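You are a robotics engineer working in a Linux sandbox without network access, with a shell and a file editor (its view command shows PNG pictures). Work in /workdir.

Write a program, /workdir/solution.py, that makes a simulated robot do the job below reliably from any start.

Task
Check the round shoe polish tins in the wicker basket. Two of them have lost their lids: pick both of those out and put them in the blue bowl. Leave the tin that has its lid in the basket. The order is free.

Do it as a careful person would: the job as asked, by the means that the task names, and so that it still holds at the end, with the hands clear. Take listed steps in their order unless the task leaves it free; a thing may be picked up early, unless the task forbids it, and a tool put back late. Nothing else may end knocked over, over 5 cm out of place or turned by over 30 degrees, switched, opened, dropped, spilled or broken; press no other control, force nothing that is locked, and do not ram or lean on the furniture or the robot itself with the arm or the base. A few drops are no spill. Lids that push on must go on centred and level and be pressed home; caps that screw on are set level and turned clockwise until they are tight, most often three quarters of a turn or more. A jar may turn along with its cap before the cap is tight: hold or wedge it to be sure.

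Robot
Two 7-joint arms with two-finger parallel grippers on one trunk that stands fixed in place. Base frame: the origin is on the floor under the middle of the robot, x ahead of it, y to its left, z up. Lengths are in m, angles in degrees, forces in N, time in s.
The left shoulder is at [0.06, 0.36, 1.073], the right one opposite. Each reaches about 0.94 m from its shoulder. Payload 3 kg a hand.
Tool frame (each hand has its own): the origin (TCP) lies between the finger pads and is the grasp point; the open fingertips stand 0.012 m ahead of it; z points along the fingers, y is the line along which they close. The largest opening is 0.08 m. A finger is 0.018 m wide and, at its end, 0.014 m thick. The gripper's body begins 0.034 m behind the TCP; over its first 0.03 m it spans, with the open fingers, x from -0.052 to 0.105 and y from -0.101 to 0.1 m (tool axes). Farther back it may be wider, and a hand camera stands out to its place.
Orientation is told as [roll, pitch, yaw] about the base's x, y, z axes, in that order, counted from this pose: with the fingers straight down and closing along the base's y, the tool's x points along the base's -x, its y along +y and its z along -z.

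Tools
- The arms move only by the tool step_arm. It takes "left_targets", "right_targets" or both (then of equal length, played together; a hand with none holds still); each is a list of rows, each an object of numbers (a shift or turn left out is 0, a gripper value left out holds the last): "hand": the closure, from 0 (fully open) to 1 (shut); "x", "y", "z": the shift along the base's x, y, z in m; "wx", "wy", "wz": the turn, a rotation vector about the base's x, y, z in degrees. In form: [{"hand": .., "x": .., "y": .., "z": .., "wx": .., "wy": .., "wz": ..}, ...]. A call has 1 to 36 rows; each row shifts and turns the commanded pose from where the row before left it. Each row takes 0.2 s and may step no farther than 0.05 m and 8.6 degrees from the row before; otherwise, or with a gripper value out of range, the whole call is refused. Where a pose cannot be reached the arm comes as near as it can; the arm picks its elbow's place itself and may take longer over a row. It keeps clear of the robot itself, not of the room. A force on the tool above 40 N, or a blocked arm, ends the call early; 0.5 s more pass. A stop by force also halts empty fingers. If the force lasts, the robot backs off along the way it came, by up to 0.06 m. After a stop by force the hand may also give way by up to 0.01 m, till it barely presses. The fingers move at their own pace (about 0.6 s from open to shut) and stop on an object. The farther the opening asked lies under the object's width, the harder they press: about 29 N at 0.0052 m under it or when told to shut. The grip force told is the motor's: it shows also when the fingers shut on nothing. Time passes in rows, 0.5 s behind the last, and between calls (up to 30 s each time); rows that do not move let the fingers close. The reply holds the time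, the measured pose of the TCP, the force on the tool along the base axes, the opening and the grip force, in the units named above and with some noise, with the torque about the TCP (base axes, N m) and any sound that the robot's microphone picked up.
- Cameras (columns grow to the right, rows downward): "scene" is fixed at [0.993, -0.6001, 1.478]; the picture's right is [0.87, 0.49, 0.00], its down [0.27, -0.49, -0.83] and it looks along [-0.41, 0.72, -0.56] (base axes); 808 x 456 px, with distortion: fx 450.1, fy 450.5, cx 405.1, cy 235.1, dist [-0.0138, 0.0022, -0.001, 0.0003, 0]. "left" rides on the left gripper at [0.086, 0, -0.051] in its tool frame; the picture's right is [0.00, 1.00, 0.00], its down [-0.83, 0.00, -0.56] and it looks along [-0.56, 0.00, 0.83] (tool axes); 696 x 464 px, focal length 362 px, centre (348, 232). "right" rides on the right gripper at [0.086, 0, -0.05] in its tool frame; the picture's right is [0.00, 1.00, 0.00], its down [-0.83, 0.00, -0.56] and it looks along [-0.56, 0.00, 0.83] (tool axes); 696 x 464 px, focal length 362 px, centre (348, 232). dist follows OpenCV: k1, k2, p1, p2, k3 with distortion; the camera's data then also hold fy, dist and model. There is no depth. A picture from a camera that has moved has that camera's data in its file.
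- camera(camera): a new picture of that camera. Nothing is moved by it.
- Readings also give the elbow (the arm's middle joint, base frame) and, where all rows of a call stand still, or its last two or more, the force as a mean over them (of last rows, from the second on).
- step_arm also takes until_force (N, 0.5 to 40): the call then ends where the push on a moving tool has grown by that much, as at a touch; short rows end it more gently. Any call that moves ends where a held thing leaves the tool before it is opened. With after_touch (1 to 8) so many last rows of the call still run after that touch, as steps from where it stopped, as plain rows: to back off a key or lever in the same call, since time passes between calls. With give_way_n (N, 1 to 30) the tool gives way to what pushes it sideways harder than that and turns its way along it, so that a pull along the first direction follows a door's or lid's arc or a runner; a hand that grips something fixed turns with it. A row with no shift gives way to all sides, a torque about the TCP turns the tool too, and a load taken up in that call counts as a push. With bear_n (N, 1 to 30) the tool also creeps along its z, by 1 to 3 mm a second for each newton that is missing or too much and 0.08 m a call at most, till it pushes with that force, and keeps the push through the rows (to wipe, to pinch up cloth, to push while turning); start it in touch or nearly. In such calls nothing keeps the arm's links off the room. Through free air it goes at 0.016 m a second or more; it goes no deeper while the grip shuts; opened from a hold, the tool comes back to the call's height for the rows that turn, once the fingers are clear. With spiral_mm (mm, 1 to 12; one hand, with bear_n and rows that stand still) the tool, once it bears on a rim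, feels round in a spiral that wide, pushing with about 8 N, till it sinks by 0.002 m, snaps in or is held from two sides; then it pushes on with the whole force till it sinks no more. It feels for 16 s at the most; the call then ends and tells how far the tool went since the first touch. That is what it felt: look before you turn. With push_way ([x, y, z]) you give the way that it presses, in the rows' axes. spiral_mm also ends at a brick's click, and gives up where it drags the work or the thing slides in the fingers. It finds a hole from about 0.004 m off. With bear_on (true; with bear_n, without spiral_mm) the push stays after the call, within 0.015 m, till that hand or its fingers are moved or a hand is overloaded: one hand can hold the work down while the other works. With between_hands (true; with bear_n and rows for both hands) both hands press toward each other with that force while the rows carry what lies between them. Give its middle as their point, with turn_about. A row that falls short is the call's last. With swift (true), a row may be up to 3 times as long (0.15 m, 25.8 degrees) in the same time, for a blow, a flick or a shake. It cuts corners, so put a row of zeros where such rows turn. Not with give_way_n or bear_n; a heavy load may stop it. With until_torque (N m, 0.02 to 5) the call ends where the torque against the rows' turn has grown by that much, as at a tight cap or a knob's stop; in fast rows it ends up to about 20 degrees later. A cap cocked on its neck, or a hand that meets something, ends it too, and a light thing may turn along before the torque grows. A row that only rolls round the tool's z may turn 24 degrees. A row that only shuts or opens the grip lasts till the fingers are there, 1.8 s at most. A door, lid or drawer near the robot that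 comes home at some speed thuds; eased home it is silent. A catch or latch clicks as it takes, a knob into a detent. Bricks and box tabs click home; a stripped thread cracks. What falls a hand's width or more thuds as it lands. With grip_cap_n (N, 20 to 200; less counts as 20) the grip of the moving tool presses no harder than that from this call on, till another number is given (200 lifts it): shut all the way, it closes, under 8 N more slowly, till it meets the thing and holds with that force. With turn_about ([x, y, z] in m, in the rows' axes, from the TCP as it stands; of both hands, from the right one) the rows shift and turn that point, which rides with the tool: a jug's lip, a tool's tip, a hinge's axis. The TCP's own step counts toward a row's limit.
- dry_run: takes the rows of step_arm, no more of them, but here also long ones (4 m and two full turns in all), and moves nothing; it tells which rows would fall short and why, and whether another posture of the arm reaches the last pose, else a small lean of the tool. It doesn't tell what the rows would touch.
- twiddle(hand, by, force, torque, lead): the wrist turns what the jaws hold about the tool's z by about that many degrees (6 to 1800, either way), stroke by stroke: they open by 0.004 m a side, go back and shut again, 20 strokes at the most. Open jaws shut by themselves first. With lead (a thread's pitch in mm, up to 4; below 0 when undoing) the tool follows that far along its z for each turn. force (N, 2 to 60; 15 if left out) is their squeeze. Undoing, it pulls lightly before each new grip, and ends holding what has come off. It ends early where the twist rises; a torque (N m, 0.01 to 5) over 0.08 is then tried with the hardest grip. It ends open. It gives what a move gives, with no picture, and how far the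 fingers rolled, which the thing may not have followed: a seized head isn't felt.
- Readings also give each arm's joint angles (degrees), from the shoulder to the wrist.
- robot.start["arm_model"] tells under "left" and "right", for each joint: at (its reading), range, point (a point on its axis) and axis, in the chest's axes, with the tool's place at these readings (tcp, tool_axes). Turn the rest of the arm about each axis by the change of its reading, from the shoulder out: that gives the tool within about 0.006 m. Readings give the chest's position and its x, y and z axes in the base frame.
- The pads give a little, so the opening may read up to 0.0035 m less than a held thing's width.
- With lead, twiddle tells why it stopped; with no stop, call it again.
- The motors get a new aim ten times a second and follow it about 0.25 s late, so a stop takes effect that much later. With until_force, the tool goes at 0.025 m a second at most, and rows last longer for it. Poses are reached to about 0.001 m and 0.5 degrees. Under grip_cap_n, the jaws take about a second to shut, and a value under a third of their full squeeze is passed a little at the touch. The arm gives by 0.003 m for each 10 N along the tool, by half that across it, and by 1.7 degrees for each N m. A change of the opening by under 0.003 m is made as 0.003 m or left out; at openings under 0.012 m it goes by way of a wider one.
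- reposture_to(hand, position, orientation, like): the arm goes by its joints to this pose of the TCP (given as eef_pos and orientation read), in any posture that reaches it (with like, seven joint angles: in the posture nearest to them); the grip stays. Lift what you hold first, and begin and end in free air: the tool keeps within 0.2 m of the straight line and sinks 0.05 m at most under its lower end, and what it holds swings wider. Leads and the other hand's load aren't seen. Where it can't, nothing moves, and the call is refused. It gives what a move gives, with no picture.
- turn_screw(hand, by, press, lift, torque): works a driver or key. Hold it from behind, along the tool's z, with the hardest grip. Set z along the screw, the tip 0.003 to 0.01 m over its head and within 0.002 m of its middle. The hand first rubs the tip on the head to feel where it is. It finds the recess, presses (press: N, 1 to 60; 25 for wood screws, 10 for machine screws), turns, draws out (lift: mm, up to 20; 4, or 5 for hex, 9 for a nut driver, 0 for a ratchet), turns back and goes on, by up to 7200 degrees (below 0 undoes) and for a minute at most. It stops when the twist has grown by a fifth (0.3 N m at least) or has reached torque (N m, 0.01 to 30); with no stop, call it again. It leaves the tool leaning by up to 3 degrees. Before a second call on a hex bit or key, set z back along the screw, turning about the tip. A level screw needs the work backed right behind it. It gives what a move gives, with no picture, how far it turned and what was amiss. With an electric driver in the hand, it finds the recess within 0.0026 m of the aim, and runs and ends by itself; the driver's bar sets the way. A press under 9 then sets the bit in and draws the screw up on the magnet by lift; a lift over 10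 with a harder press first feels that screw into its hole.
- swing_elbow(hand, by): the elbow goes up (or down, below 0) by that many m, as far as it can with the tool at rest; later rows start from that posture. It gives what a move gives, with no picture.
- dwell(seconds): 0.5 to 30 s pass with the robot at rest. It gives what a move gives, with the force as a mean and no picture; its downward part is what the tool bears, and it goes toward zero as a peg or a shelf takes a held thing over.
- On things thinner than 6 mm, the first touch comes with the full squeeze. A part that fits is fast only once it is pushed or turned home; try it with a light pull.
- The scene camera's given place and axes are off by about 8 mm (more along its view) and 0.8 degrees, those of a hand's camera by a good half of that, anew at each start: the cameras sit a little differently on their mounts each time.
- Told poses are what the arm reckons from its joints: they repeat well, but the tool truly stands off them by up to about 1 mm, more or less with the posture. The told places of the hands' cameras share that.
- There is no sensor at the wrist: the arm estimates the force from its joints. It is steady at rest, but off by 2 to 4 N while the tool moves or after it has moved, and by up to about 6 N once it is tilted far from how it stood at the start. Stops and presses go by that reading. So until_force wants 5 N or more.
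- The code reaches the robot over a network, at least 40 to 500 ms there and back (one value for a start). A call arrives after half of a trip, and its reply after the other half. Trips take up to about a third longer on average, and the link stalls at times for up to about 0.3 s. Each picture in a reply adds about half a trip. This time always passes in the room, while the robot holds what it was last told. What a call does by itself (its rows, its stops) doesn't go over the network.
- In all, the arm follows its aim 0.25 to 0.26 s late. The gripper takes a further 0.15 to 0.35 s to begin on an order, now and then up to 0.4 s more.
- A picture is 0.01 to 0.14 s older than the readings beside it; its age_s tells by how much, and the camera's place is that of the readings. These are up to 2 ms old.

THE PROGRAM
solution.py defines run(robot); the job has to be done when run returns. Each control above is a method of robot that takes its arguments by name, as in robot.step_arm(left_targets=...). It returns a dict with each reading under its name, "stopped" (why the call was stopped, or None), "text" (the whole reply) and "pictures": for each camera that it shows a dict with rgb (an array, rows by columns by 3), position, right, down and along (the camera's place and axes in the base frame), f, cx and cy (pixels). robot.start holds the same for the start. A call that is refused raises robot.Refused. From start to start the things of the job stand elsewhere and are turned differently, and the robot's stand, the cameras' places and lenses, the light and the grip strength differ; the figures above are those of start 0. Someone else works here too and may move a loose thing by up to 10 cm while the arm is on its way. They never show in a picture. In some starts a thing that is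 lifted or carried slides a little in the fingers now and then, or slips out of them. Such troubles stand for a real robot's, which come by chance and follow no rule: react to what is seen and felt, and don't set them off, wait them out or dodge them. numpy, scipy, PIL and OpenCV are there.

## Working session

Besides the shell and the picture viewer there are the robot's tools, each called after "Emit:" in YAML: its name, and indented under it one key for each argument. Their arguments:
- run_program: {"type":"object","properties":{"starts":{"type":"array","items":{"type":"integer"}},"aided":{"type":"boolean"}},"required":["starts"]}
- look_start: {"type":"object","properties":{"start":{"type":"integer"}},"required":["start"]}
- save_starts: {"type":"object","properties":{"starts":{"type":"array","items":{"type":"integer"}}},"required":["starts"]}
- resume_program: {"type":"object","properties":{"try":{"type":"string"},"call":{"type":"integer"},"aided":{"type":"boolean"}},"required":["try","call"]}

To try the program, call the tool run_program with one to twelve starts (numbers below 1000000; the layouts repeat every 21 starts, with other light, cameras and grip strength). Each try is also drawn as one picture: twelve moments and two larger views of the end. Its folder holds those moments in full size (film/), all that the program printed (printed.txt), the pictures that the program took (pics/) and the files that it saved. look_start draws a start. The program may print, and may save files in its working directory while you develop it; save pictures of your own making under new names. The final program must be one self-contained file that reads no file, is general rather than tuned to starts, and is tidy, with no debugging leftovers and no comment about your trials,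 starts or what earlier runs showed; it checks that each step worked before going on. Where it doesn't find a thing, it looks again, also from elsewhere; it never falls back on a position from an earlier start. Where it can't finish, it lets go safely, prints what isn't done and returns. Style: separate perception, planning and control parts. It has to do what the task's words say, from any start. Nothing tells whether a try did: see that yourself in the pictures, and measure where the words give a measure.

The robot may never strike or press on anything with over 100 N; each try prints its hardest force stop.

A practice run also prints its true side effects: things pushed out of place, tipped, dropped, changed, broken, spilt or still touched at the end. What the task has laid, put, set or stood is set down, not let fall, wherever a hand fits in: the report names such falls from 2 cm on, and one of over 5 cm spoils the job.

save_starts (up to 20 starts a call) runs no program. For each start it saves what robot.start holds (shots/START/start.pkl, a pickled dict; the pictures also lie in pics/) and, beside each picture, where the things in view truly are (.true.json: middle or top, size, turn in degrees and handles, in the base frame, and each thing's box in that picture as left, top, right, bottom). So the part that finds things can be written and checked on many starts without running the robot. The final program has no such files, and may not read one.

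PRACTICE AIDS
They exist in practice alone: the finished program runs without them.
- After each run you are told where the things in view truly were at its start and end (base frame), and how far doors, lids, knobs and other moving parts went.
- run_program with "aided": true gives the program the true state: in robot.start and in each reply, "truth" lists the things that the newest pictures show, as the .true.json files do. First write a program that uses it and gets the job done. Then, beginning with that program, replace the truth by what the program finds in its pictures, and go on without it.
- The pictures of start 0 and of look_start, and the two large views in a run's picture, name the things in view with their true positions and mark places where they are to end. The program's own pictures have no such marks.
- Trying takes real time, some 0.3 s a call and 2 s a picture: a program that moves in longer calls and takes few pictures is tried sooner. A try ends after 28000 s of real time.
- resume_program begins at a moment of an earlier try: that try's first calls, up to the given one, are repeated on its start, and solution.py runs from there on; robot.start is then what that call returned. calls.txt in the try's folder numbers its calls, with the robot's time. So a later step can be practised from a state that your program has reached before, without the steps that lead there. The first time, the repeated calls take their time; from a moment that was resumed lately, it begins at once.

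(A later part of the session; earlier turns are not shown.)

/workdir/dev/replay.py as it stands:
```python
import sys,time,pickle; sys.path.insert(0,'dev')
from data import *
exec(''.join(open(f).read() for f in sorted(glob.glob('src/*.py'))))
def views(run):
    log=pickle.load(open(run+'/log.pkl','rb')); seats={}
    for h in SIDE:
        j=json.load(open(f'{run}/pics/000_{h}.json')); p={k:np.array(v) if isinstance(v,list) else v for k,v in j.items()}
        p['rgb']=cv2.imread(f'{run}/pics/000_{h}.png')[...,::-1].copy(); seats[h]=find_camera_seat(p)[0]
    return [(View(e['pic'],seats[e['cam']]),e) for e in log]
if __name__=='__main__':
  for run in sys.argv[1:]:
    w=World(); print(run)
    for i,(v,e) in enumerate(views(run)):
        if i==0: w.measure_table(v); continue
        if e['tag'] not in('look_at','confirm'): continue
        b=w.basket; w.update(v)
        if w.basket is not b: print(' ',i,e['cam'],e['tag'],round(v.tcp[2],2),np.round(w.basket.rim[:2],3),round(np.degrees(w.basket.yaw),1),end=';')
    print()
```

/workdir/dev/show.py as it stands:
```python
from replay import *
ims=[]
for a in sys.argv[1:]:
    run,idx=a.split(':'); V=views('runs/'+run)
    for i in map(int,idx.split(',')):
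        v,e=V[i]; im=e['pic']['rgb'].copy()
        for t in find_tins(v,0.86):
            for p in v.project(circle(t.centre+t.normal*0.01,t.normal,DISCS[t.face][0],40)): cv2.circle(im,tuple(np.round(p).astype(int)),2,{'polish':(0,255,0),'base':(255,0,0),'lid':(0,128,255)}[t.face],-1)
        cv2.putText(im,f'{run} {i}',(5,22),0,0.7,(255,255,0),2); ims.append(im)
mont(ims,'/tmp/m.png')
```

Emit:
run_program:
  starts: [22,26,28,31,35,39,55,61]
  aided: true

```text
start 22: the program ran to its end; ended at 678 s after 297 calls; force stops 0; side effects: none; picture: runs/029_start22/film.png
truly, at the start (base frame, m): brown shoe polish tin middle [0.732, -0.145, 0.875], turned -90.0 degrees; drip bowl middle [0.71, 0.133, 0.915], turned 79.0 degrees; brown shoe polish tin middle [0.765, -0.22, 0.875], turned -90.0 degrees; black shoe polish tin lid middle [0.709, -0.278, 0.883], turned -90.0 degrees
truly, at the end (base frame, m): brown shoe polish tin middle [0.693, 0.151, 0.894], turned -146.0 degrees; drip bowl middle [0.707, 0.149, 0.915], turned 80.0 degrees; brown shoe polish tin middle [0.693, 0.159, 0.874], turned 31.0 degrees; black shoe polish tin lid middle [0.709, -0.279, 0.883], turned -90.0 degrees; black shoe polish tin middle [0.709, -0.279, 0.875], turned -90.0 degrees
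truly, parts that move: battery tester spring contact slides from 0 (shut) to 2 (open) mm: -0 at the start, -0 to -0 on the way, -0 at the end; battery charger switch turns from -7 (shut) to 7 (open) degrees: -7 at the start, -7 to -7 on the way, -7 at the end; UV steriliser start button slides from 0 (shut) to 2 (open) mm: -0 at the start, -0 to -0 on the way, -0 at the end
Trying again: the tin slipped out of the right hand.
Trying again: the tin slipped out of the left hand.
Trying again: the tin is not where it was.
Trying again: the tin is not where it was.
Trying again: the tin is not where it was.
Trying again: the tin is not where it was.
Trying again: the tin is not where it was.
Trying again: the tin is not where it was.
Trying again: the tin slipped out of the left hand.
Done: both lidless tins are in the bowl.

start 26: the program ran to its end; ended at 228 s after 118 calls; force stops 0; side effects: none; picture: runs/029_start26/film.png
truly, at the start (base frame, m): brown shoe polish tin middle [0.769, -0.095, 0.875], turned -90.0 degrees; drip bowl middle [0.766, 0.262, 0.915], turned 165.0 degrees; brown shoe polish tin middle [0.802, -0.17, 0.875], turned -90.0 degrees; black shoe polish tin lid middle [0.746, -0.228, 0.883], turned -90.0 degrees
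truly, at the end (base frame, m): brown shoe polish tin middle [0.771, 0.284, 0.894], turned -102.0 degrees; drip bowl middle [0.766, 0.263, 0.915], turned 165.0 degrees; brown shoe polish tin middle [0.765, 0.282, 0.874], turned 4.0 degrees; black shoe polish tin lid middle [0.746, -0.228, 0.883], turned -90.0 degrees
truly, parts that move: battery charger switch turns from -7 (shut) to 7 (open) degrees: -7 at the start, -7 to -7 on the way, -7 at the end; ultrasonic cleaner start button slides from 0 (shut) to 2 (open) mm: -0 at the start, -0 to -0 on the way, -0 at the end; ultrasonic cleaner timer turns from 0 (shut) to 120 (open) degrees: 0 at the start, 0 to 0 on the way, 0 at the end
Trying again: the tin slipped out of the right hand.
Trying again: the tin slipped out of the left hand.
Done: both lidless tins are in the bowl.

start 28: the program ran to its end; ended at 239 s after 128 calls; force stops 0; side effects: none; picture: runs/029_start28/film.png
truly, at the start (base frame, m): brown shoe polish tin middle [0.645, -0.145, 0.875], turned -90.0 degrees; drip bowl middle [0.665, 0.192, 0.915], turned 79.0 degrees; brown shoe polish tin middle [0.678, -0.22, 0.875], turned -90.0 degrees; black shoe polish tin lid middle [0.622, -0.278, 0.883], turned -90.0 degrees; black shoe polish tin middle [0.622, -0.278, 0.875], turned -90.0 degrees; welcome basket middle [0.66, -0.2, 0.882], turned -90.0 degrees; tap aerator middle [0.835, 0.25, 0.872], turned -90.0 degrees; gold ring middle [0.835, 0.3, 0.868], turned -90.0 degrees; make-up brush middle [0.827, 0.07, 0.872], turned -2.0 degrees; cleaning tray middle [0.875, 0.15, 0.867], turned -90.0 degrees
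truly, at the end (base frame, m): brown shoe polish tin middle [0.665, 0.181, 0.894], turned 55.0 degrees; drip bowl middle [0.665, 0.192, 0.915], turned 79.0 degrees; brown shoe polish tin middle [0.667, 0.181, 0.874], turned -36.0 degrees; black shoe polish tin lid middle [0.622, -0.278, 0.883], turned -90.0 degrees; black shoe polish tin middle [0.622, -0.278, 0.875], turned -90.0 degrees; welcome basket middle [0.66, -0.199, 0.882], turned -90.0 degrees
Trying again: the tin is not where it was.
Trying again: the tin slipped out of the right hand.
Trying again: the tin slipped out of the right hand.
Trying again: the tin slipped out of the right hand.
Trying again: the tin slipped out of the right hand.
Done: both lidless tins are in the bowl.

start 31: the program ran to its end; ended at 421 s after 206 calls; force stops 0; side effects: none; picture: runs/029_start31/film.png
truly, at the start (base frame, m): brown shoe polish tin middle [0.715, -0.109, 0.875], turned -90.0 degrees; drip bowl middle [0.685, 0.148, 0.915], turned -80.0 degrees; brown shoe polish tin middle [0.748, -0.184, 0.875], turned -90.0 degrees
truly, at the end (base frame, m): brown shoe polish tin middle [0.694, 0.144, 0.894], turned 139.0 degrees; drip bowl middle [0.685, 0.149, 0.915], turned -80.0 degrees; brown shoe polish tin middle [0.703, 0.139, 0.874], turned -36.0 degrees; black shoe polish tin lid middle [0.692, -0.242, 0.883], turned -90.0 degrees; black shoe polish tin middle [0.692, -0.242, 0.875], turned -90.0 degrees
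truly, parts that move: UV steriliser start button slides from 0 (shut) to 2 (open) mm: -0 at the start, -0 to -0 on the way, -0 at the end; battery tester spring contact slides from 0 (shut) to 2 (open) mm: -0 at the start, -0 to -0 on the way, -0 at the end; battery charger switch turns from -7 (shut) to 7 (open) degrees: -7 at the start, -7 to -7 on the way, -7 at the end; ultrasonic cleaner start button slides from 0 (shut) to 2 (open) mm: -0 at the start, -0 to -0 on the way, -0 at the end
Trying again: the tin slipped out of the left hand.
Trying again: the tin slipped out of the right hand.
Trying again: the tin slipped out of the right hand.
Trying again: the tin slipped out of the right hand.
Trying again: the tin slipped out of the left hand.
Trying again: the tin is not where it was.
Trying again: the tin is not where it was.
Done: both lidless tins are in the bowl.

start 35: the program ran to its end; ended at 705 s after 378 calls; force stops 0; side effects: none; picture: runs/029_start35/film.png
truly, at the start (base frame, m): brown shoe polish tin middle [0.719, -0.095, 0.875], turned -90.0 degrees; drip bowl middle [0.723, 0.238, 0.915], turned 9.0 degrees; brown shoe polish tin middle [0.752, -0.17, 0.875], turned -90.0 degrees; black shoe polish tin lid middle [0.696, -0.228, 0.883], turned -90.0 degrees; black shoe polish tin middle [0.696, -0.228, 0.875], turned -90.0 degrees; welcome basket middle [0.734, -0.15, 0.882], turned -90.0 degrees
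truly, at the end (base frame, m): brown shoe polish tin middle [0.708, 0.227, 0.894], turned -61.0 degrees; drip bowl middle [0.723, 0.236, 0.915], turned 9.0 degrees; brown shoe polish tin middle [0.71, 0.219, 0.874], turned -43.0 degrees; black shoe polish tin lid middle [0.695, -0.227, 0.883], turned -90.0 degrees; black shoe polish tin middle [0.695, -0.227, 0.875], turned -90.0 degrees
truly, parts that move: battery charger switch turns from -7 (shut) to 7 (open) degrees: -7 at the start, -7 to -7 on the way, -7 at the end; ultrasonic cleaner start button slides from 0 (shut) to 2 (open) mm: -0 at the start, -0 to -0 on the way, -0 at the end; UV steriliser start button slides from 0 (shut) to 2 (open) mm: -0 at the start, -0 to -0 on the way, -0 at the end
Trying again: the tin slipped out of the right hand.
Trying again: the tin slipped out of the right hand.
Trying again: the tin slipped out of the right hand.
Trying again: the tin slipped out of the right hand.
Trying again: the tin slipped out of the right hand.
Trying again: the tin slipped out of the right hand.
Trying again: the tin slipped out of the right hand.
Trying again: the tin slipped out of the right hand.
Trying again: the tin slipped out of the right hand.
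Trying again: the tin slipped out of the right hand.
Trying again: the tin slipped out of the right hand.
Trying again: the tin slipped out of the right hand.
Trying again: the tin slipped out of the right hand.
Trying again: the tin slipped out of the right hand.
Trying again: the fingers met something on their way down.
Trying again: the tin is not where it was.
Trying again: the fingers met something on their way down.
Trying again: the fingers met something on their way down.
Trying again: the tin is not where it was.
Trying again: the fingers met something on their way down.
Trying again: the tin slipped out of the left hand.
Done: both lidless tins are in the bowl.

start 39: the program ran to its end; ended at 314 s after 160 calls; force stops 0; side effects: none; picture: runs/029_start39/film.png
truly, at the start (base frame, m): brown shoe polish tin middle [0.815, -0.173, 0.875], turned -90.0 degrees; drip bowl middle [0.799, 0.132, 0.915], turned -51.0 degrees; brown shoe polish tin middle [0.848, -0.248, 0.875], turned -90.0 degrees
truly, at the end (base frame, m): brown shoe polish tin middle [0.887, -0.156, 0.896], turned 163.0 degrees; drip bowl middle [0.8, 0.132, 0.915], turned -52.0 degrees; brown shoe polish tin middle [0.812, 0.122, 0.874], turned -111.0 degrees
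truly, parts that move: battery tester spring contact slides from 0 (shut) to 2 (open) mm: -0 at the start, -0 to -0 on the way, -0 at the end; UV steriliser start button slides from 0 (shut) to 2 (open) mm: -0 at the start, -0 to -0 on the way, -0 at the end; battery charger switch turns from -7 (shut) to 7 (open) degrees: -7 at the start, -7 to -7 on the way, -7 at the end; ultrasonic cleaner start button slides from 0 (shut) to 2 (open) mm: -0 at the start, -0 to -0 on the way, -0 at the end; battery tester test button slides from 0 (shut) to 2 (open) mm: -0 at the start, -0 to -0 on the way, -0 at the end; ultrasonic cleaner timer turns from 0 (shut) to 120 (open) degrees: 0 at the start, 0 to 0 on the way, 0 at the end
Trying again: the tin is not where it was.
Trying again: the tin slipped out of the right hand.
Trying again: the tin slipped out of the left hand.
Trying again: the tin slipped out of the right hand.
Not done: 2 lidless tin(s) not in the bowl.

start 55: the program ran to its end; ended at 265 s after 124 calls; force stops 0; side effects: none; picture: runs/029_start55/film.png
truly, at the start (base frame, m): brown shoe polish tin middle [0.765, -0.039, 0.875], turned -90.0 degrees; drip bowl middle [0.75, 0.218, 0.915], turned -122.0 degrees; brown shoe polish tin middle [0.798, -0.114, 0.875], turned -90.0 degrees; black shoe polish tin lid middle [0.742, -0.172, 0.883], turned -90.0 degrees; black shoe polish tin middle [0.742, -0.172, 0.875], turned -90.0 degrees; welcome basket middle [0.78, -0.094, 0.882], turned -90.0 degrees
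truly, at the end (base frame, m): brown shoe polish tin middle [0.757, 0.216, 0.894], turned -79.0 degrees; drip bowl middle [0.75, 0.218, 0.915], turned -122.0 degrees; brown shoe polish tin middle [0.753, 0.221, 0.874], turned -101.0 degrees
truly, parts that move: ultrasonic cleaner start button slides from 0 (shut) to 2 (open) mm: -0 at the start, -0 to -0 on the way, -0 at the end; UV steriliser start button slides from 0 (shut) to 2 (open) mm: -0 at the start, -0 to -0 on the way, -0 at the end; battery charger switch turns from -7 (shut) to 7 (open) degrees: -7 at the start, -7 to -7 on the way, -7 at the end; battery charger spring contact slides from 0 (shut) to 2 (open) mm: -0 at the start, -0 to -0 on the way, -0 at the end; battery tester spring contact slides from 0 (shut) to 2 (open) mm: -0 at the start, -0 to -0 on the way, -0 at the end; ultrasonic cleaner timer turns from 0 (shut) to 120 (open) degrees: 0 at the start, 0 to 0 on the way, 0 at the end
Trying again: the tin is not where it was.
Trying again: the tin slipped out of the left hand.
Trying again: the tin slipped out of the left hand.
Done: both lidless tins are in the bowl.

start 61: the program ran to its end; ended at 266 s after 150 calls; force stops 0; side effects: brown shoe polish tin on the floor; picture: runs/029_start61/film.png
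truly, at the start (base frame, m): brown shoe polish tin middle [0.637, -0.045, 0.875], turned -90.0 degrees; drip bowl middle [0.68, 0.152, 0.915], turned 171.0 degrees; brown shoe polish tin middle [0.67, -0.12, 0.875], turned -90.0 degrees; black shoe polish tin lid middle [0.614, -0.178, 0.883], turned -90.0 degrees; black shoe polish tin middle [0.614, -0.178, 0.875], turned -90.0 degrees; welcome basket middle [0.652, -0.1, 0.882], turned -90.0 degrees
truly, at the end (base frame, m): brown shoe polish tin middle [0.647, 0.246, 0.01], turned 34.0 degrees; drip bowl middle [0.685, 0.158, 0.915], turned 174.0 degrees; black shoe polish tin lid middle [0.613, -0.179, 0.883], turned -93.0 degrees; black shoe polish tin middle [0.613, -0.179, 0.875], turned -93.0 degrees
truly, parts that move: battery tester spring contact slides from 0 (shut) to 2 (open) mm: -0 at the start, -0 to -0 on the way, -0 at the end; ultrasonic cleaner start button slides from 0 (shut) to 2 (open) mm: -0 at the start, -0 to -0 on the way, -0 at the end; ultrasonic cleaner timer turns from 0 (shut) to 120 (open) degrees: 0 at the start, 0 to 0 on the way, 0 at the end
Trying again: the tin is not where it was.
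Trying again: the tin slipped out of the left hand.
Trying again: the tin slipped out of the right hand.
Not done: 1 lidless tin(s) not in the bowl.
```

```bash
cd /workdir; cat > dev/plans.sh <<'E'
for r in "$@"; do echo == $r; grep -E "PLAN \[\(|DROP|stopped|thud" runs/$r/dev_out.txt | sed -E 's/np.float64//; s/bowl \[.*->/->/; s/, /,/g; s/the force on the tool.*/F/; s/the held thing left the tool.{0,14}/LEFT/; s/array//; s/,-?[0-9.]+e-[12][0-9]//' | uniq | cut -c1-175; done
E
bash dev/plans.sh 029_start35 029_start39 029_start61
```

```text
== 029_start35
   PLAN [('polish',[0.752,-0.171,0.876],0,False),('polish',[0.719,-0.095,0.875],0,False)] -> ('right','offer',-45,0,-0.006,(1.3),None)
15 t28 offer R 27 [0.7237,-0.1,1.004] [0,0,-44] w 0.021 F [1,-1,-1] stopped in row 5 (right hand): LEFT
   PLAN [('polish',[0.752,-0.171,0.876],0,False),('polish',[0.717,-0.096,0.875],0,False)] -> ('right','offer',-8,0,-0.006,(1.0),None)
   DROP R
27 t50 hand_over R 1 [0.7241,-0.1318,1.03] [0,-45,90] w 0.08 F [2,2,2]  heard: thud
   PLAN [('polish',[0.718,-0.096,0.875],0,False),('base',[0.728,0.053,0.872],0,False)] -> ('right','offer',67,0,0,(0.2),None)
39 t73 offer R 15 [0.7237,0.0109,1.0107] [0,0,72] w 0.0 F [1,0,1] stopped in row 6 (right hand): LEFT
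   PLAN [('polish',[0.717,-0.097,0.876],0,False),('base',[0.724,0.053,0.872],0,False)] -> ('right','offer',68,0,0,(0.2),None)
   DROP None
   PLAN [('polish',[0.718,-0.096,0.875],0,False)] -> ('right','offer',-45,0,-0.006,(1.3),None)
76 t141 offer R 27 [0.7225,-0.1025,1.0067] [0,0,-34] w 0.0 F [1,0,-1] stopped in row 6 (right hand): LEFT
   PLAN [('polish',[0.721,-0.101,0.875],0,False)] -> ('right','offer',45,0,0,(0.1),None)
87 t158 offer R 16 [0.7212,-0.1017,0.9903] [0,0,45] w 0.026 F [2,0,-1] stopped in row 4 (right hand): LEFT
   PLAN [('polish',[0.722,-0.104,0.876],0,False)] -> ('right','offer',37,0,0,(0.1),None)
98 t177 offer R 17 [0.7219,-0.1042,1.0043] [0,0,38] w 0.0213 F [3,-1,0] stopped in row 5 (right hand): LEFT
   PLAN [('polish',[0.721,-0.104,0.876],0,False)] -> ('right','offer',38,0,0,(0.1),None)
109 t195 offer R 17 [0.7236,-0.1248,1.0196] [0,0,70] w 0.02 F [1,0,-1] stopped in row 9 (right hand): LEFTard: thud
   PLAN [('polish',[0.722,-0.119,0.876],0,False)] -> ('right','offer',22,0,0,(0.0),None)
120 t214 offer R 19 [0.7223,-0.1186,0.9897] [0,0,22] w 0.0213 F [2,0,-1] stopped in row 4 (right hand): LEFT
   PLAN [('polish',[0.723,-0.119,0.876],0,False)] -> ('right','offer',23,0,0,(0.0),None)
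131 t232 offer R 19 [0.7246,-0.1312,1.0206] [0,0,66] w 0.0067 F [1,-1,-1] stopped in row 10 (right hand): LEFTrd: thud
   PLAN [('polish',[0.723,-0.131,0.876],0,False)] -> ('right','offer',22,0,0,(0.0),None)
142 t250 offer R 19 [0.7242,-0.1305,1.0061] [0,0,27] w 0.0065 F [2,1,-1] stopped in row 5 (right hand): LEFT
   PLAN [('polish',[0.723,-0.136,0.875],0,False)] -> ('right','offer',15,0,0,(0.0),None)
153 t267 offer R 20 [0.7228,-0.1348,1.0036] [0,0,16] w 0.0435 F [2,0,0] stopped in row 5 (right hand): LEFT
   PLAN [('polish',[0.722,-0.131,0.876],0,False)] -> ('right','offer',23,0,0,(0.0),None)
164 t286 offer R 19 [0.7247,-0.1367,1.0276] [0,0,83] w 0.0208 F [2,-1,-1] stopped in row 13 (right hand): LEFTrd: thud
   PLAN [('polish',[0.724,-0.137,0.876],0,False)] -> ('right','offer',15,0,0,(0.0),None)
   DROP M
177 t310 hand_over>hand_over>come_for_tin L 15 [0.5512,0.2653,1.1733] [-13,0,0] w 0.0382 F [1,0,-1] stopped in row 5 (right hand): LEFTard: thud
   PLAN [('base',[0.728,-0.051,0.897],56,False)] -> ('right','offer',-89,30,-0.006,(5.4),None)
192 t338 offer R 30 [0.7285,-0.0599,1.006] [4,30,-82] w 0.0083 F [2,0,0] stopped in row 4 (right hand): LEFT
   PLAN [('base',[0.713,-0.048,0.896],57,False)] -> ('right','offer',-89,30,-0.006,(5.5),None)
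209 t372 take R 12 [0.7132,-0.0538,0.9047] [0,30,-89] w 0.0798 F [2,0,2] stopped in row 12 (right hand): F
   PLAN [('base',[0.713,-0.049,0.896],57,False)] -> ('right','relay',91,0,0.006,(11.2),None)
   PLAN [('base',[0.713,-0.048,0.896],57,False)] -> ('left','relay',-90,0,-0.006,(11.2),None)
239 t430 take L 13 [0.7122,-0.0538,0.917] [0,0,-90] w 0.08 F [-2,1,2] stopped in row 12 (left hand): F
   PLAN [('base',[0.713,-0.048,0.897],57,False)] -> ('right','offer',-90,30,-0.006,(5.5),None)
255 t465 take R 12 [0.7128,-0.054,0.905] [0,30,-89] w 0.0798 F [2,1,2] stopped in row 12 (right hand): F
   PLAN [('base',[0.713,-0.049,0.896],57,False)] -> ('right','relay',91,0,0.006,(11.2),None)
   PLAN [('base',[0.713,-0.049,0.896],57,False)] -> ('right','offer',-89,30,-0.006,(5.4),None)
284 t521 take R 12 [0.7129,-0.0538,0.9044] [0,30,-89] w 0.0798 F [2,0,2] stopped in row 12 (right hand): F
   PLAN [('base',[0.713,-0.049,0.897],57,False)] -> ('left','relay',-89,-20,-0.006,(13.3),None)
302 t558 set_down L 14 [0.7157,-0.0602,1.0047] [-1,-18,-81] w 0.002 F [0,-1,-1] stopped in row 5 (left hand): LEFT
   PLAN [('base',[0.686,-0.071,0.894],42,False)] -> ('right','slide',0,0,0,(5.1),([ 4.32214463e-02,-5.50627513e-02]))
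335 t626 slide R 18 [0.6862,-0.0703,0.926] [0,0,0] w 0.0498 F [2,0,-1] stopped in row 18 (right hand): F
   PLAN [('base',[0.715,-0.087,0.874],0,False)] -> ('right','slide',45,0,0,(5.1),([ 2.16107232e-02,-2.75313756e-02]))
344 t644 slide R 24 [0.7141,-0.0863,0.8974] [0,0,45] w 0.0498 F [2,0,0] stopped in row 24 (right hand): F
   PLAN [('base',[0.736,-0.114,0.875],0,False)] -> ('right','offer',22,0,0,(0.0),None)
   DROP None
== 029_start39
   PLAN [('polish',[0.85,-0.248,0.875],0,False),('polish',[0.818,-0.172,0.875],0,False)] -> ('right','offer',-45,0,0,(0.3),None)
   PLAN [('polish',[0.851,-0.248,0.875],0,False),('polish',[0.852,-0.154,0.874],0,False)] -> ('right','offer',22,0,0.006,(1.0),None)
21 t38 offer R 21 [0.8327,-0.2507,1.0048] [0,0,23] w 0.0335 F [0,0,-1] stopped in row 5 (right hand): LEFT
   PLAN [('polish',[0.85,-0.248,0.875],0,False),('polish',[0.852,-0.154,0.874],0,False)] -> ('right','offer',23,0,0.006,(1.0),None)
   DROP L
   PLAN [('polish',[0.86,-0.153,0.876],0,False),('base',[0.799,-0.194,0.874],0,False)] -> ('right','offer',15,0,0,(0.0),None)
   DROP None
   PLAN [('polish',[0.86,-0.152,0.874],0,False)] -> ('right','slide',60,-12,0,(6.5),([-3.00000001e-02,-4.00000000e-02, 3.06161700e-27]))
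78 t147 slide R 24 [0.8588,-0.1509,0.8975] [0,-12,60] w 0.05 F [2,0,1] stopped in row 24 (right hand): F
   PLAN [('polish',[0.83,-0.193,0.875],0,False)] -> ('right','offer',15,0,0,(0.0),None)
90 t171 offer R 22 [0.781,-0.1571,1.0296] [0,-10,110] w 0.0151 F [1,1,1] stopped in row 18 (right hand): LEFTrd: thud
   PLAN [('base',[0.888,-0.155,0.899],54,False)] -> None
   PLAN [('base',[0.89,-0.155,0.897],54,False)] -> None
   PLAN [('base',[0.893,-0.158,0.894],53,False)] -> None
   PLAN [('base',[0.894,-0.159,0.893],53,False)] -> None
   PLAN [('base',[0.889,-0.154,0.897],54,False)] -> None
   PLAN [('base',[0.888,-0.159,0.903],55,False)] -> None
   PLAN [('base',[0.889,-0.154,0.894],53,False)] -> None
   PLAN [('base',[0.89,-0.159,0.894],53,False)] -> None
   PLAN [('base',[0.89,-0.155,0.897],54,False),('base',[1.295,-0.37,0.866],0,False),('base',[0.915,-0.216,0.864],53,True)] -> None
   PLAN [('base',[0.892,-0.156,0.899],54,False),('base',[1.309,-0.38,0.868],0,False)] -> None
== 029_start61
   PLAN [('polish',[0.671,-0.12,0.876],0,False),('polish',[0.638,-0.045,0.876],0,False)] -> ('right','offer',-45,0,0,(0.4),None)
   PLAN [('polish',[0.671,-0.12,0.876],0,False),('polish',[0.66,-0.024,0.876],0,False)] -> ('right','offer',37,0,0,(0.1),None)
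   DROP L
29 t50 hand_over L 1 [0.647,-0.0646,1.0462] [-45,0,0] w 0.05 F [2,0,0]  heard: thud
   PLAN [('polish',[0.661,-0.022,0.875],0,False),('base',[0.662,-0.125,0.875],0,False)] -> ('right','offer',23,0,0,(0.0),None)
   DROP None
   PLAN [('polish',[0.661,-0.022,0.875],0,False)] -> ('right','offer',68,0,0.006,(1.1),None)
   DROP R
71 t126 hand_over R 1 [0.6478,-0.0875,1.0306] [0,-45,90] w 0.08 F [0,-1,-1]  heard: thud
72 t127 hand_over R 1 [0.6478,-0.0875,1.0306] [0,-45,90] w 0.0 F [0,-1,-1]  heard: thud,thud
```

```bash
cd /workdir; grep -A7 -E "^(114|126) " runs/028_start29/dev_out.txt | cut -c1-170; echo; grep -n "PLAN\|LOOK" runs/029_start39/dev_out.txt | sed -n '28,36p' | cut -c1-150; bash dev/plans.sh 029_start22 029_start31 | cut -c1-150
```

```text
114 t218 slide L 1 [0.69, -0.0607, 1.0058] [0, 0, -88] w 0.0496 F [1, 1, 2] 
115 t222 slide L 17 [0.6901, -0.0616, 0.9277] [0, 0, -88] w 0.0496 F [0, -2, 3] stopped in row 17 (left hand): the force on the tool changed by as muc
116 t226 slide L 13 [0.6962, -0.1103, 0.9063] [0, 0, -88] w 0.0496 F [1, 0, 2] 
117 t227 slide L 2 [0.6958, -0.1106, 0.9558] [0, 0, -88] w 0.0496 F [1, 0, 1] 
118 t228 slide L 1 [0.6958, -0.1107, 0.9561] [0, 0, -88] w 0.0796 F [1, 1, 2] 
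119 t233 find_next_grip>look_at>travel>park L 17 [0.4816, 0.3993, 1.2019] [0, 0, 0] w 0.0796 F [0, 0, 3] 
120 t235 find_next_grip>look_at>travel R 10 [0.6698, -0.11, 1.0589] [0, 0, 0] w 0.0798 F [0, -1, 0] 
121 find_next_grip>look_at LOOK right #29 [0.69, -0.06, 0.894]/137 [0.684, 0.26, 0.915]/0 [0.67, 0.26, 0.874]/0
--
126 t242 slide R 1 [0.6891, -0.061, 1.005] [0, 0, 92] w 0.0497 F [-1, 0, 0] 
127 t246 slide R 18 [0.6893, -0.0614, 0.9278] [0, 0, 91] w 0.0497 F [0, 0, 1] stopped in row 18 (right hand): the force on the tool changed by as mu
128 t250 slide R 13 [0.6958, -0.111, 0.8937] [0, 0, 91] w 0.0497 F [-1, 0, 1] 
129 t251 slide R 2 [0.6953, -0.1103, 0.9432] [0, 0, 91] w 0.0497 F [0, -1, -1] 
130 t252 slide R 1 [0.6956, -0.1108, 0.9433] [0, 0, 91] w 0.0798 F [-1, 0, -1] 
131 t255 find_next_grip>look_at>travel R 14 [0.6695, -0.1107, 1.0594] [0, 0, 0] w 0.0798 F [0, 0, 0] 
132 find_next_grip>look_at LOOK right #32 [0.689, -0.062, 0.893]/139 [0.684, 0.26, 0.915]/0 [0.67, 0.26, 0.874]/0
133 t258 find_next_grip>look_at>travel R 7 [0.6956, -0.0536, 1.0314] [0, 0, 52] w 0.0798 F [-1, -1, 0] 

94:85 come_above>confirm LOOK right #21 [0.828, -0.193, 0.875]/0 [0.8, 0.132, 0.915]/0 [0.812, 0.122, 0.874]/0
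96:87 take>confirm LOOK right #22 [0.828, -0.193, 0.875]/0 [0.8, 0.132, 0.915]/0 [0.812, 0.122, 0.874]/0
103:94 find_next_grip>look_at LOOK right #23 [0.887, -0.156, 0.896]/127 [0.8, 0.132, 0.915]/0 [0.812, 0.122, 0.874]/0
105:96 find_next_grip>look_at LOOK right #24 [0.887, -0.156, 0.896]/127 [0.8, 0.132, 0.915]/0 [0.812, 0.122, 0.874]/0
106:   PLAN [('base', [0.888, -0.155, 0.899], 54, False)] bowl [0.805 0.14  0.971] [([0.013, -0.01, -0.1], 0)] -> None
108:98 find_next_grip>look_at LOOK right #25 [0.887, -0.156, 0.896]/127 [0.8, 0.132, 0.915]/0 [0.812, 0.122, 0.874]/0
109:   PLAN [('base', [0.89, -0.155, 0.897], 54, False)] bowl [0.805 0.14  0.971] [([0.013, -0.01, -0.1], 0)] -> None
111:100 find_next_grip>look_at LOOK right #26 [0.887, -0.156, 0.896]/127 [0.8, 0.132, 0.915]/0 [0.812, 0.122, 0.874]/0
112:   PLAN [('base', [0.893, -0.158, 0.894], 53, False)] bowl [0.805 0.14  0.971] [([0.013, -0.01, -0.1], 0)] -> None
== 029_start22
   PLAN [('polish',[0.731,-0.144,0.876],0,False),('polish',[0.764,-0.219,0.876],0,False)] -> ('right','offer',-45,0,0,(0.3),None)
15 t30 offer R 29 [0.7322,-0.1464,1.0066] [0,0,-41] w 0.021 F [1,2,0] stopped in row 5 (right hand): LEFT
   PLAN [('polish',[0.733,-0.143,0.876],0,False),('polish',[0.765,-0.22,0.875],0,False)] -> ('right','offer',-45,0,-0.006,(1.2),None)
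   DROP M
35 t75 hand_over L 1 [0.7228,-0.0396,1.048] [-24,-2,6] w 0.0496 F [1,0,-1]  heard: thud
   PLAN [('polish',[0.765,-0.221,0.875],0,False)] -> ('right','offer',7,0,0,(0.0),None)
   DROP None
   PLAN [('base',[0.731,-0.061,0.891],23,True)] -> None
   PLAN [('base',[0.731,-0.061,0.898],0,False)] -> ('right','offer',90,0,0,(0.3),None)
   PLAN [('base',[0.728,-0.062,0.898],24,True)] -> None
   PLAN [('base',[0.73,-0.062,0.897],0,False)] -> ('right','offer',90,0,0,(0.3),None)
   PLAN [('base',[0.728,-0.062,0.898],24,True)] -> None
   PLAN [('base',[0.73,-0.062,0.897],0,False)] -> ('left','slide',-120,10,0.018,(9.2),([-1.37487113e-02, 3.21865335e-02, 3.03108891e-11]))
   PLAN [('base',[0.728,-0.063,0.897],24,True)] -> None
   PLAN [('base',[0.73,-0.062,0.898],0,False)] -> ('right','slide',-53,10,0.018,(9.1),([1.30375091e-02,3.24811231e-02]))
   PLAN [('base',[0.728,-0.063,0.896],24,True)] -> None
   PLAN [('base',[0.73,-0.062,0.899],0,False)] -> ('right','slide',23,0,0,(5.0),([ 3.93305366e-02, 3.08724616e-02]))
   PLAN [('base',[0.731,-0.063,0.889],23,True)] -> None
   PLAN [('base',[0.73,-0.061,0.897],0,False)] -> ('right','offer',-82,0,0,(1.1),None)
   PLAN [('base',[0.731,-0.063,0.889],23,True)] -> None
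   PLAN [('base',[0.73,-0.067,0.882],0,False)] -> ('left','relay',-90,0,0.006,(11.2),None)
224 t511 set_down L 12 [0.7265,-0.036,0.8971] [0,0,75] w 0.0706 F [-1,1,0] stopped in row 10 (left hand): F
   PLAN [('base',[0.738,0.006,0.871],0,False)] -> ('right','slide',90,-12,0,(6.6),([ 4.00000000e-02,-3.00000001e-02]))
232 t533 slide R 25 [0.738,0.0068,0.8937] [0,-12,90] w 0.0498 F [2,0,2] stopped in row 25 (right hand): F
   PLAN [('base',[0.778,-0.023,0.87],0,False)] -> ('right','offer',75,0,0,(0.3),None)
   DROP M
253 t582 hand_over L 1 [0.7117,0.0099,1.0509] [-24,-2,4] w 0.0498 F [0,0,0]  heard: thud
   PLAN [('base',[0.725,0.045,0.869],0,False)] -> ('right','slide',-68,30,0,(8.9),([-4.20000001e-02,-5.59999999e-02, 4.28626380e-27]))
263 t608 slide R 28 [0.7242,0.0464,0.895] [0,30,-67] w 0.0501 F [1,0,2] stopped in row 28 (right hand): F
   PLAN [('base',[0.682,-0.01,0.871],0,False)] -> ('right','offer',60,0,0,(0.2),None)
   DROP None
== 029_start31
   PLAN [('polish',[0.749,-0.186,0.873],0,False),('polish',[0.715,-0.11,0.873],0,False)] -> ('right','offer',-45,0,0,(0.3),None)
   DROP M
24 t48 hand_over L 1 [0.7022,-0.0009,1.0485] [-21,0,0] w 0.05 F [1,0,1]  heard: thud
   PLAN [('polish',[0.751,-0.186,0.871],0,False)] -> ('right','offer',15,0,0,(0.0),None)
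37 t73 offer R 20 [0.7423,-0.1771,1.0091] [0,0,33] w 0.013 F [1,1,0] stopped in row 7 (right hand): LEFTard: thud
   PLAN [('polish',[0.744,-0.181,0.874],0,False)] -> ('right','offer',15,0,0,(0.0),None)
   DROP None
   PLAN [('base',[0.704,-0.02,0.889],25,True)] -> None
   PLAN [('base',[0.702,-0.026,0.894],63,False)] -> ('right','relay',90,0,0,(10.3),None)
   PLAN [('base',[0.723,-0.129,0.875],0,False)] -> ('right','offer',22,0,0,(0.0),None)
93 t177 offer R 19 [0.7229,-0.1352,1.0106] [0,0,44] w 0.0448 F [0,0,0] stopped in row 7 (right hand): LEFTard: thud
   PLAN [('base',[0.755,-0.12,0.877],0,False)] -> ('right','offer',30,0,0,(0.1),None)
104 t195 offer R 18 [0.7552,-0.1215,1.002] [0,0,31] w 0.0 F [1,0,0] stopped in row 5 (right hand): LEFT
   PLAN [('base',[0.76,-0.132,0.875],0,False)] -> ('right','offer',15,0,0,(0.0),None)
   DROP M
   PLAN [('base',[0.742,0.014,0.87],0,False)] -> ('right','offer',105,0,0,(0.4),None)
   PLAN [('base',[0.743,0.014,0.87],0,False)] -> ('right','offer',128,0,0,(0.8),None)
   PLAN [('base',[0.742,0.015,0.87],0,False)] -> ('right','slide',82,-20,0,(7.4),([ 4.96410161e-02,-5.98076218e-03]))
146 t283 slide R 25 [0.7417,0.0121,0.8957] [0,-20,82] w 0.05 F [-1,0,0] stopped in row 25 (right hand): F
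   PLAN [('base',[0.791,0.008,0.871],0,False)] -> ('left','slide',-218,20,0.018,(13.3),([ 3.21865335e-02, 1.37487113e-02]))
156 t311 slide L 26 [0.8026,-0.0021,0.894] [0,20,142] w 0.0497 F [0,0,1] stopped in row 26 (left hand): F
   PLAN [('base',[0.822,0.021,0.871],0,False)] -> ('left','relay',-218,10,-0.006,(15.4),None)
   PLAN [('base',[0.729,-0.124,0.876],0,False)] -> ('right','offer',30,0,0,(0.1),None)
   DROP None
```

```bash
cd /workdir; grep -n "PLAN\|LOOK" runs/029_start22/dev_out.txt | sed -n '20,42p' | cut -c1-140;  grep "PLAN\|LOOK" runs/029_start31/dev_out.txt | tail -32 | head -12 | cut -c1-140
```

```text
75:   PLAN [] bowl [0.7079 0.1323 0.9709] [([-0.012, 0.012, -0.101], 0)] -> None
77:69 find_next_grip>look_at LOOK right #16 [0.729, -0.066, 0.895]/110 [0.709, 0.134, 0.915]/0 [0.696, 0.145, 0.874]/0
80:72 find_next_grip>inspect_bowl>look_at LOOK left #17 [0.729, -0.066, 0.895]/110 [0.709, 0.134, 0.915]/0 [0.696, 0.145, 0.874]/0
81:   PLAN [('base', [0.731, -0.061, 0.891], 23, True)] bowl [0.7081 0.1319 0.9709] [([-0.011, 0.012, -0.1], 0)] -> None
84:75 find_next_grip>look_at LOOK right #18 [0.729, -0.066, 0.895]/110 [0.709, 0.134, 0.915]/0 [0.696, 0.145, 0.874]/0
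86:77 find_next_grip>look_at LOOK right #19 [0.729, -0.066, 0.895]/110 [0.709, 0.134, 0.915]/0 [0.696, 0.145, 0.874]/0
88:79 find_next_grip>look_at LOOK right #20 [0.729, -0.066, 0.895]/110 [0.709, 0.134, 0.915]/0 [0.696, 0.145, 0.874]/0
90:81 find_next_grip>look_at LOOK right #21 [0.729, -0.066, 0.895]/110 [0.709, 0.134, 0.915]/0 [0.696, 0.145, 0.874]/0
93:84 find_next_grip>look_at LOOK left #22 [0.729, -0.066, 0.895]/110 [0.709, 0.134, 0.915]/0 [0.696, 0.145, 0.874]/0
94:   PLAN [('base', [0.731, -0.061, 0.898], 0, False)] bowl [0.7081 0.1319 0.9709] [([-0.011, 0.012, -0.1], 0)] -> ('right', 'offer', 90, 0
97:87 come_above>confirm LOOK right #23 [0.729, -0.066, 0.895]/110 [0.709, 0.134, 0.915]/0 [0.696, 0.145, 0.874]/0
99:89 find_next_grip>look_at LOOK right #24 [0.729, -0.066, 0.895]/110 [0.709, 0.134, 0.915]/0 [0.696, 0.145, 0.874]/0
100:   PLAN [] bowl [0.7081 0.1319 0.9709] [([-0.011, 0.012, -0.1], 0)] -> None
102:91 find_next_grip>look_at LOOK right #25 [0.729, -0.066, 0.895]/110 [0.709, 0.134, 0.915]/0 [0.696, 0.145, 0.874]/0
105:94 find_next_grip>inspect_bowl>look_at LOOK left #26 [0.729, -0.066, 0.895]/110 [0.709, 0.134, 0.915]/0 [0.696, 0.145, 0.874]/0
106:   PLAN [('base', [0.728, -0.062, 0.898], 24, True)] bowl [0.7077 0.1322 0.9709] [([-0.011, 0.012, -0.101], 0)] -> None
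109:97 find_next_grip>look_at LOOK right #27 [0.729, -0.066, 0.895]/110 [0.709, 0.134, 0.915]/0 [0.696, 0.145, 0.874]/0
111:99 find_next_grip>look_at LOOK right #28 [0.729, -0.066, 0.895]/110 [0.709, 0.134, 0.915]/0 [0.696, 0.145, 0.874]/0
113:101 find_next_grip>look_at LOOK right #29 [0.729, -0.066, 0.895]/110 [0.709, 0.134, 0.915]/0 [0.696, 0.145, 0.874]/0
115:103 find_next_grip>look_at LOOK right #30 [0.729, -0.066, 0.895]/110 [0.709, 0.134, 0.915]/0 [0.696, 0.145, 0.874]/0
118:106 find_next_grip>look_at LOOK left #31 [0.729, -0.066, 0.895]/110 [0.709, 0.134, 0.915]/0 [0.696, 0.145, 0.874]/0
119:   PLAN [('base', [0.73, -0.062, 0.897], 0, False)] bowl [0.7077 0.1322 0.9709] [([-0.011, 0.012, -0.101], 0)] -> ('right', 'offer', 90,
122:109 come_above>confirm LOOK right #32 [0.729, -0.066, 0.895]/110 [0.709, 0.134, 0.915]/0 [0.696, 0.145, 0.874]/0
112 take>confirm LOOK right #29 [0.758, -0.132, 0.875]/180 [0.685, 0.148, 0.915]/0 [0.702, 0.138, 0.874]/0
118 hand_over>hand_over LOOK right #30 [0.723, -0.147, 1.024]/135 [0.685, 0.148, 0.915]/0 [0.702, 0.138, 0.874]/0
130 find_next_grip>look_at LOOK right #31 [0.741, 0.014, 0.87]/180 [0.685, 0.15, 0.915]/0 [0.702, 0.14, 0.874]/0
   PLAN [('base', [0.742, 0.014, 0.87], 0, False)] bowl [0.6835 0.1475 0.9686] [([0.018, -0.01, -0.098], 0)] -> ('right', 'offer', 105, 0, 0
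132 come_above>confirm LOOK right #32 [0.741, 0.014, 0.87]/180 [0.685, 0.15, 0.915]/0 [0.702, 0.14, 0.874]/0
134 take>confirm LOOK right #33 [0.741, 0.014, 0.87]/180 [0.685, 0.15, 0.915]/0 [0.702, 0.14, 0.874]/0
136 find_next_grip>look_at LOOK right #34 [0.741, 0.014, 0.87]/180 [0.685, 0.15, 0.915]/0 [0.702, 0.14, 0.874]/0
   PLAN [('base', [0.743, 0.014, 0.87], 0, False)] bowl [0.6835 0.1475 0.9686] [([0.018, -0.01, -0.098], 0)] -> ('right', 'offer', 128, 0, 0
138 come_above>confirm LOOK right #35 [0.741, 0.014, 0.87]/180 [0.685, 0.15, 0.915]/0 [0.702, 0.14, 0.874]/0
140 take>confirm LOOK right #36 [0.741, 0.014, 0.87]/180 [0.685, 0.15, 0.915]/0 [0.702, 0.14, 0.874]/0
142 find_next_grip>look_at LOOK right #37 [0.741, 0.014, 0.87]/180 [0.685, 0.15, 0.915]/0 [0.702, 0.14, 0.874]/0
   PLAN [('base', [0.742, 0.015, 0.87], 0, False)] bowl [0.6835 0.1475 0.9686] [([0.018, -0.01, -0.098], 0)] -> ('right', 'slide', 82, -20, 
```

```bash
cd /workdir; python3 dev/show.py 029_start22:16,17,19,22,23 029_start31:33,36 029_start39:23,24
```

```text
(no output)
```

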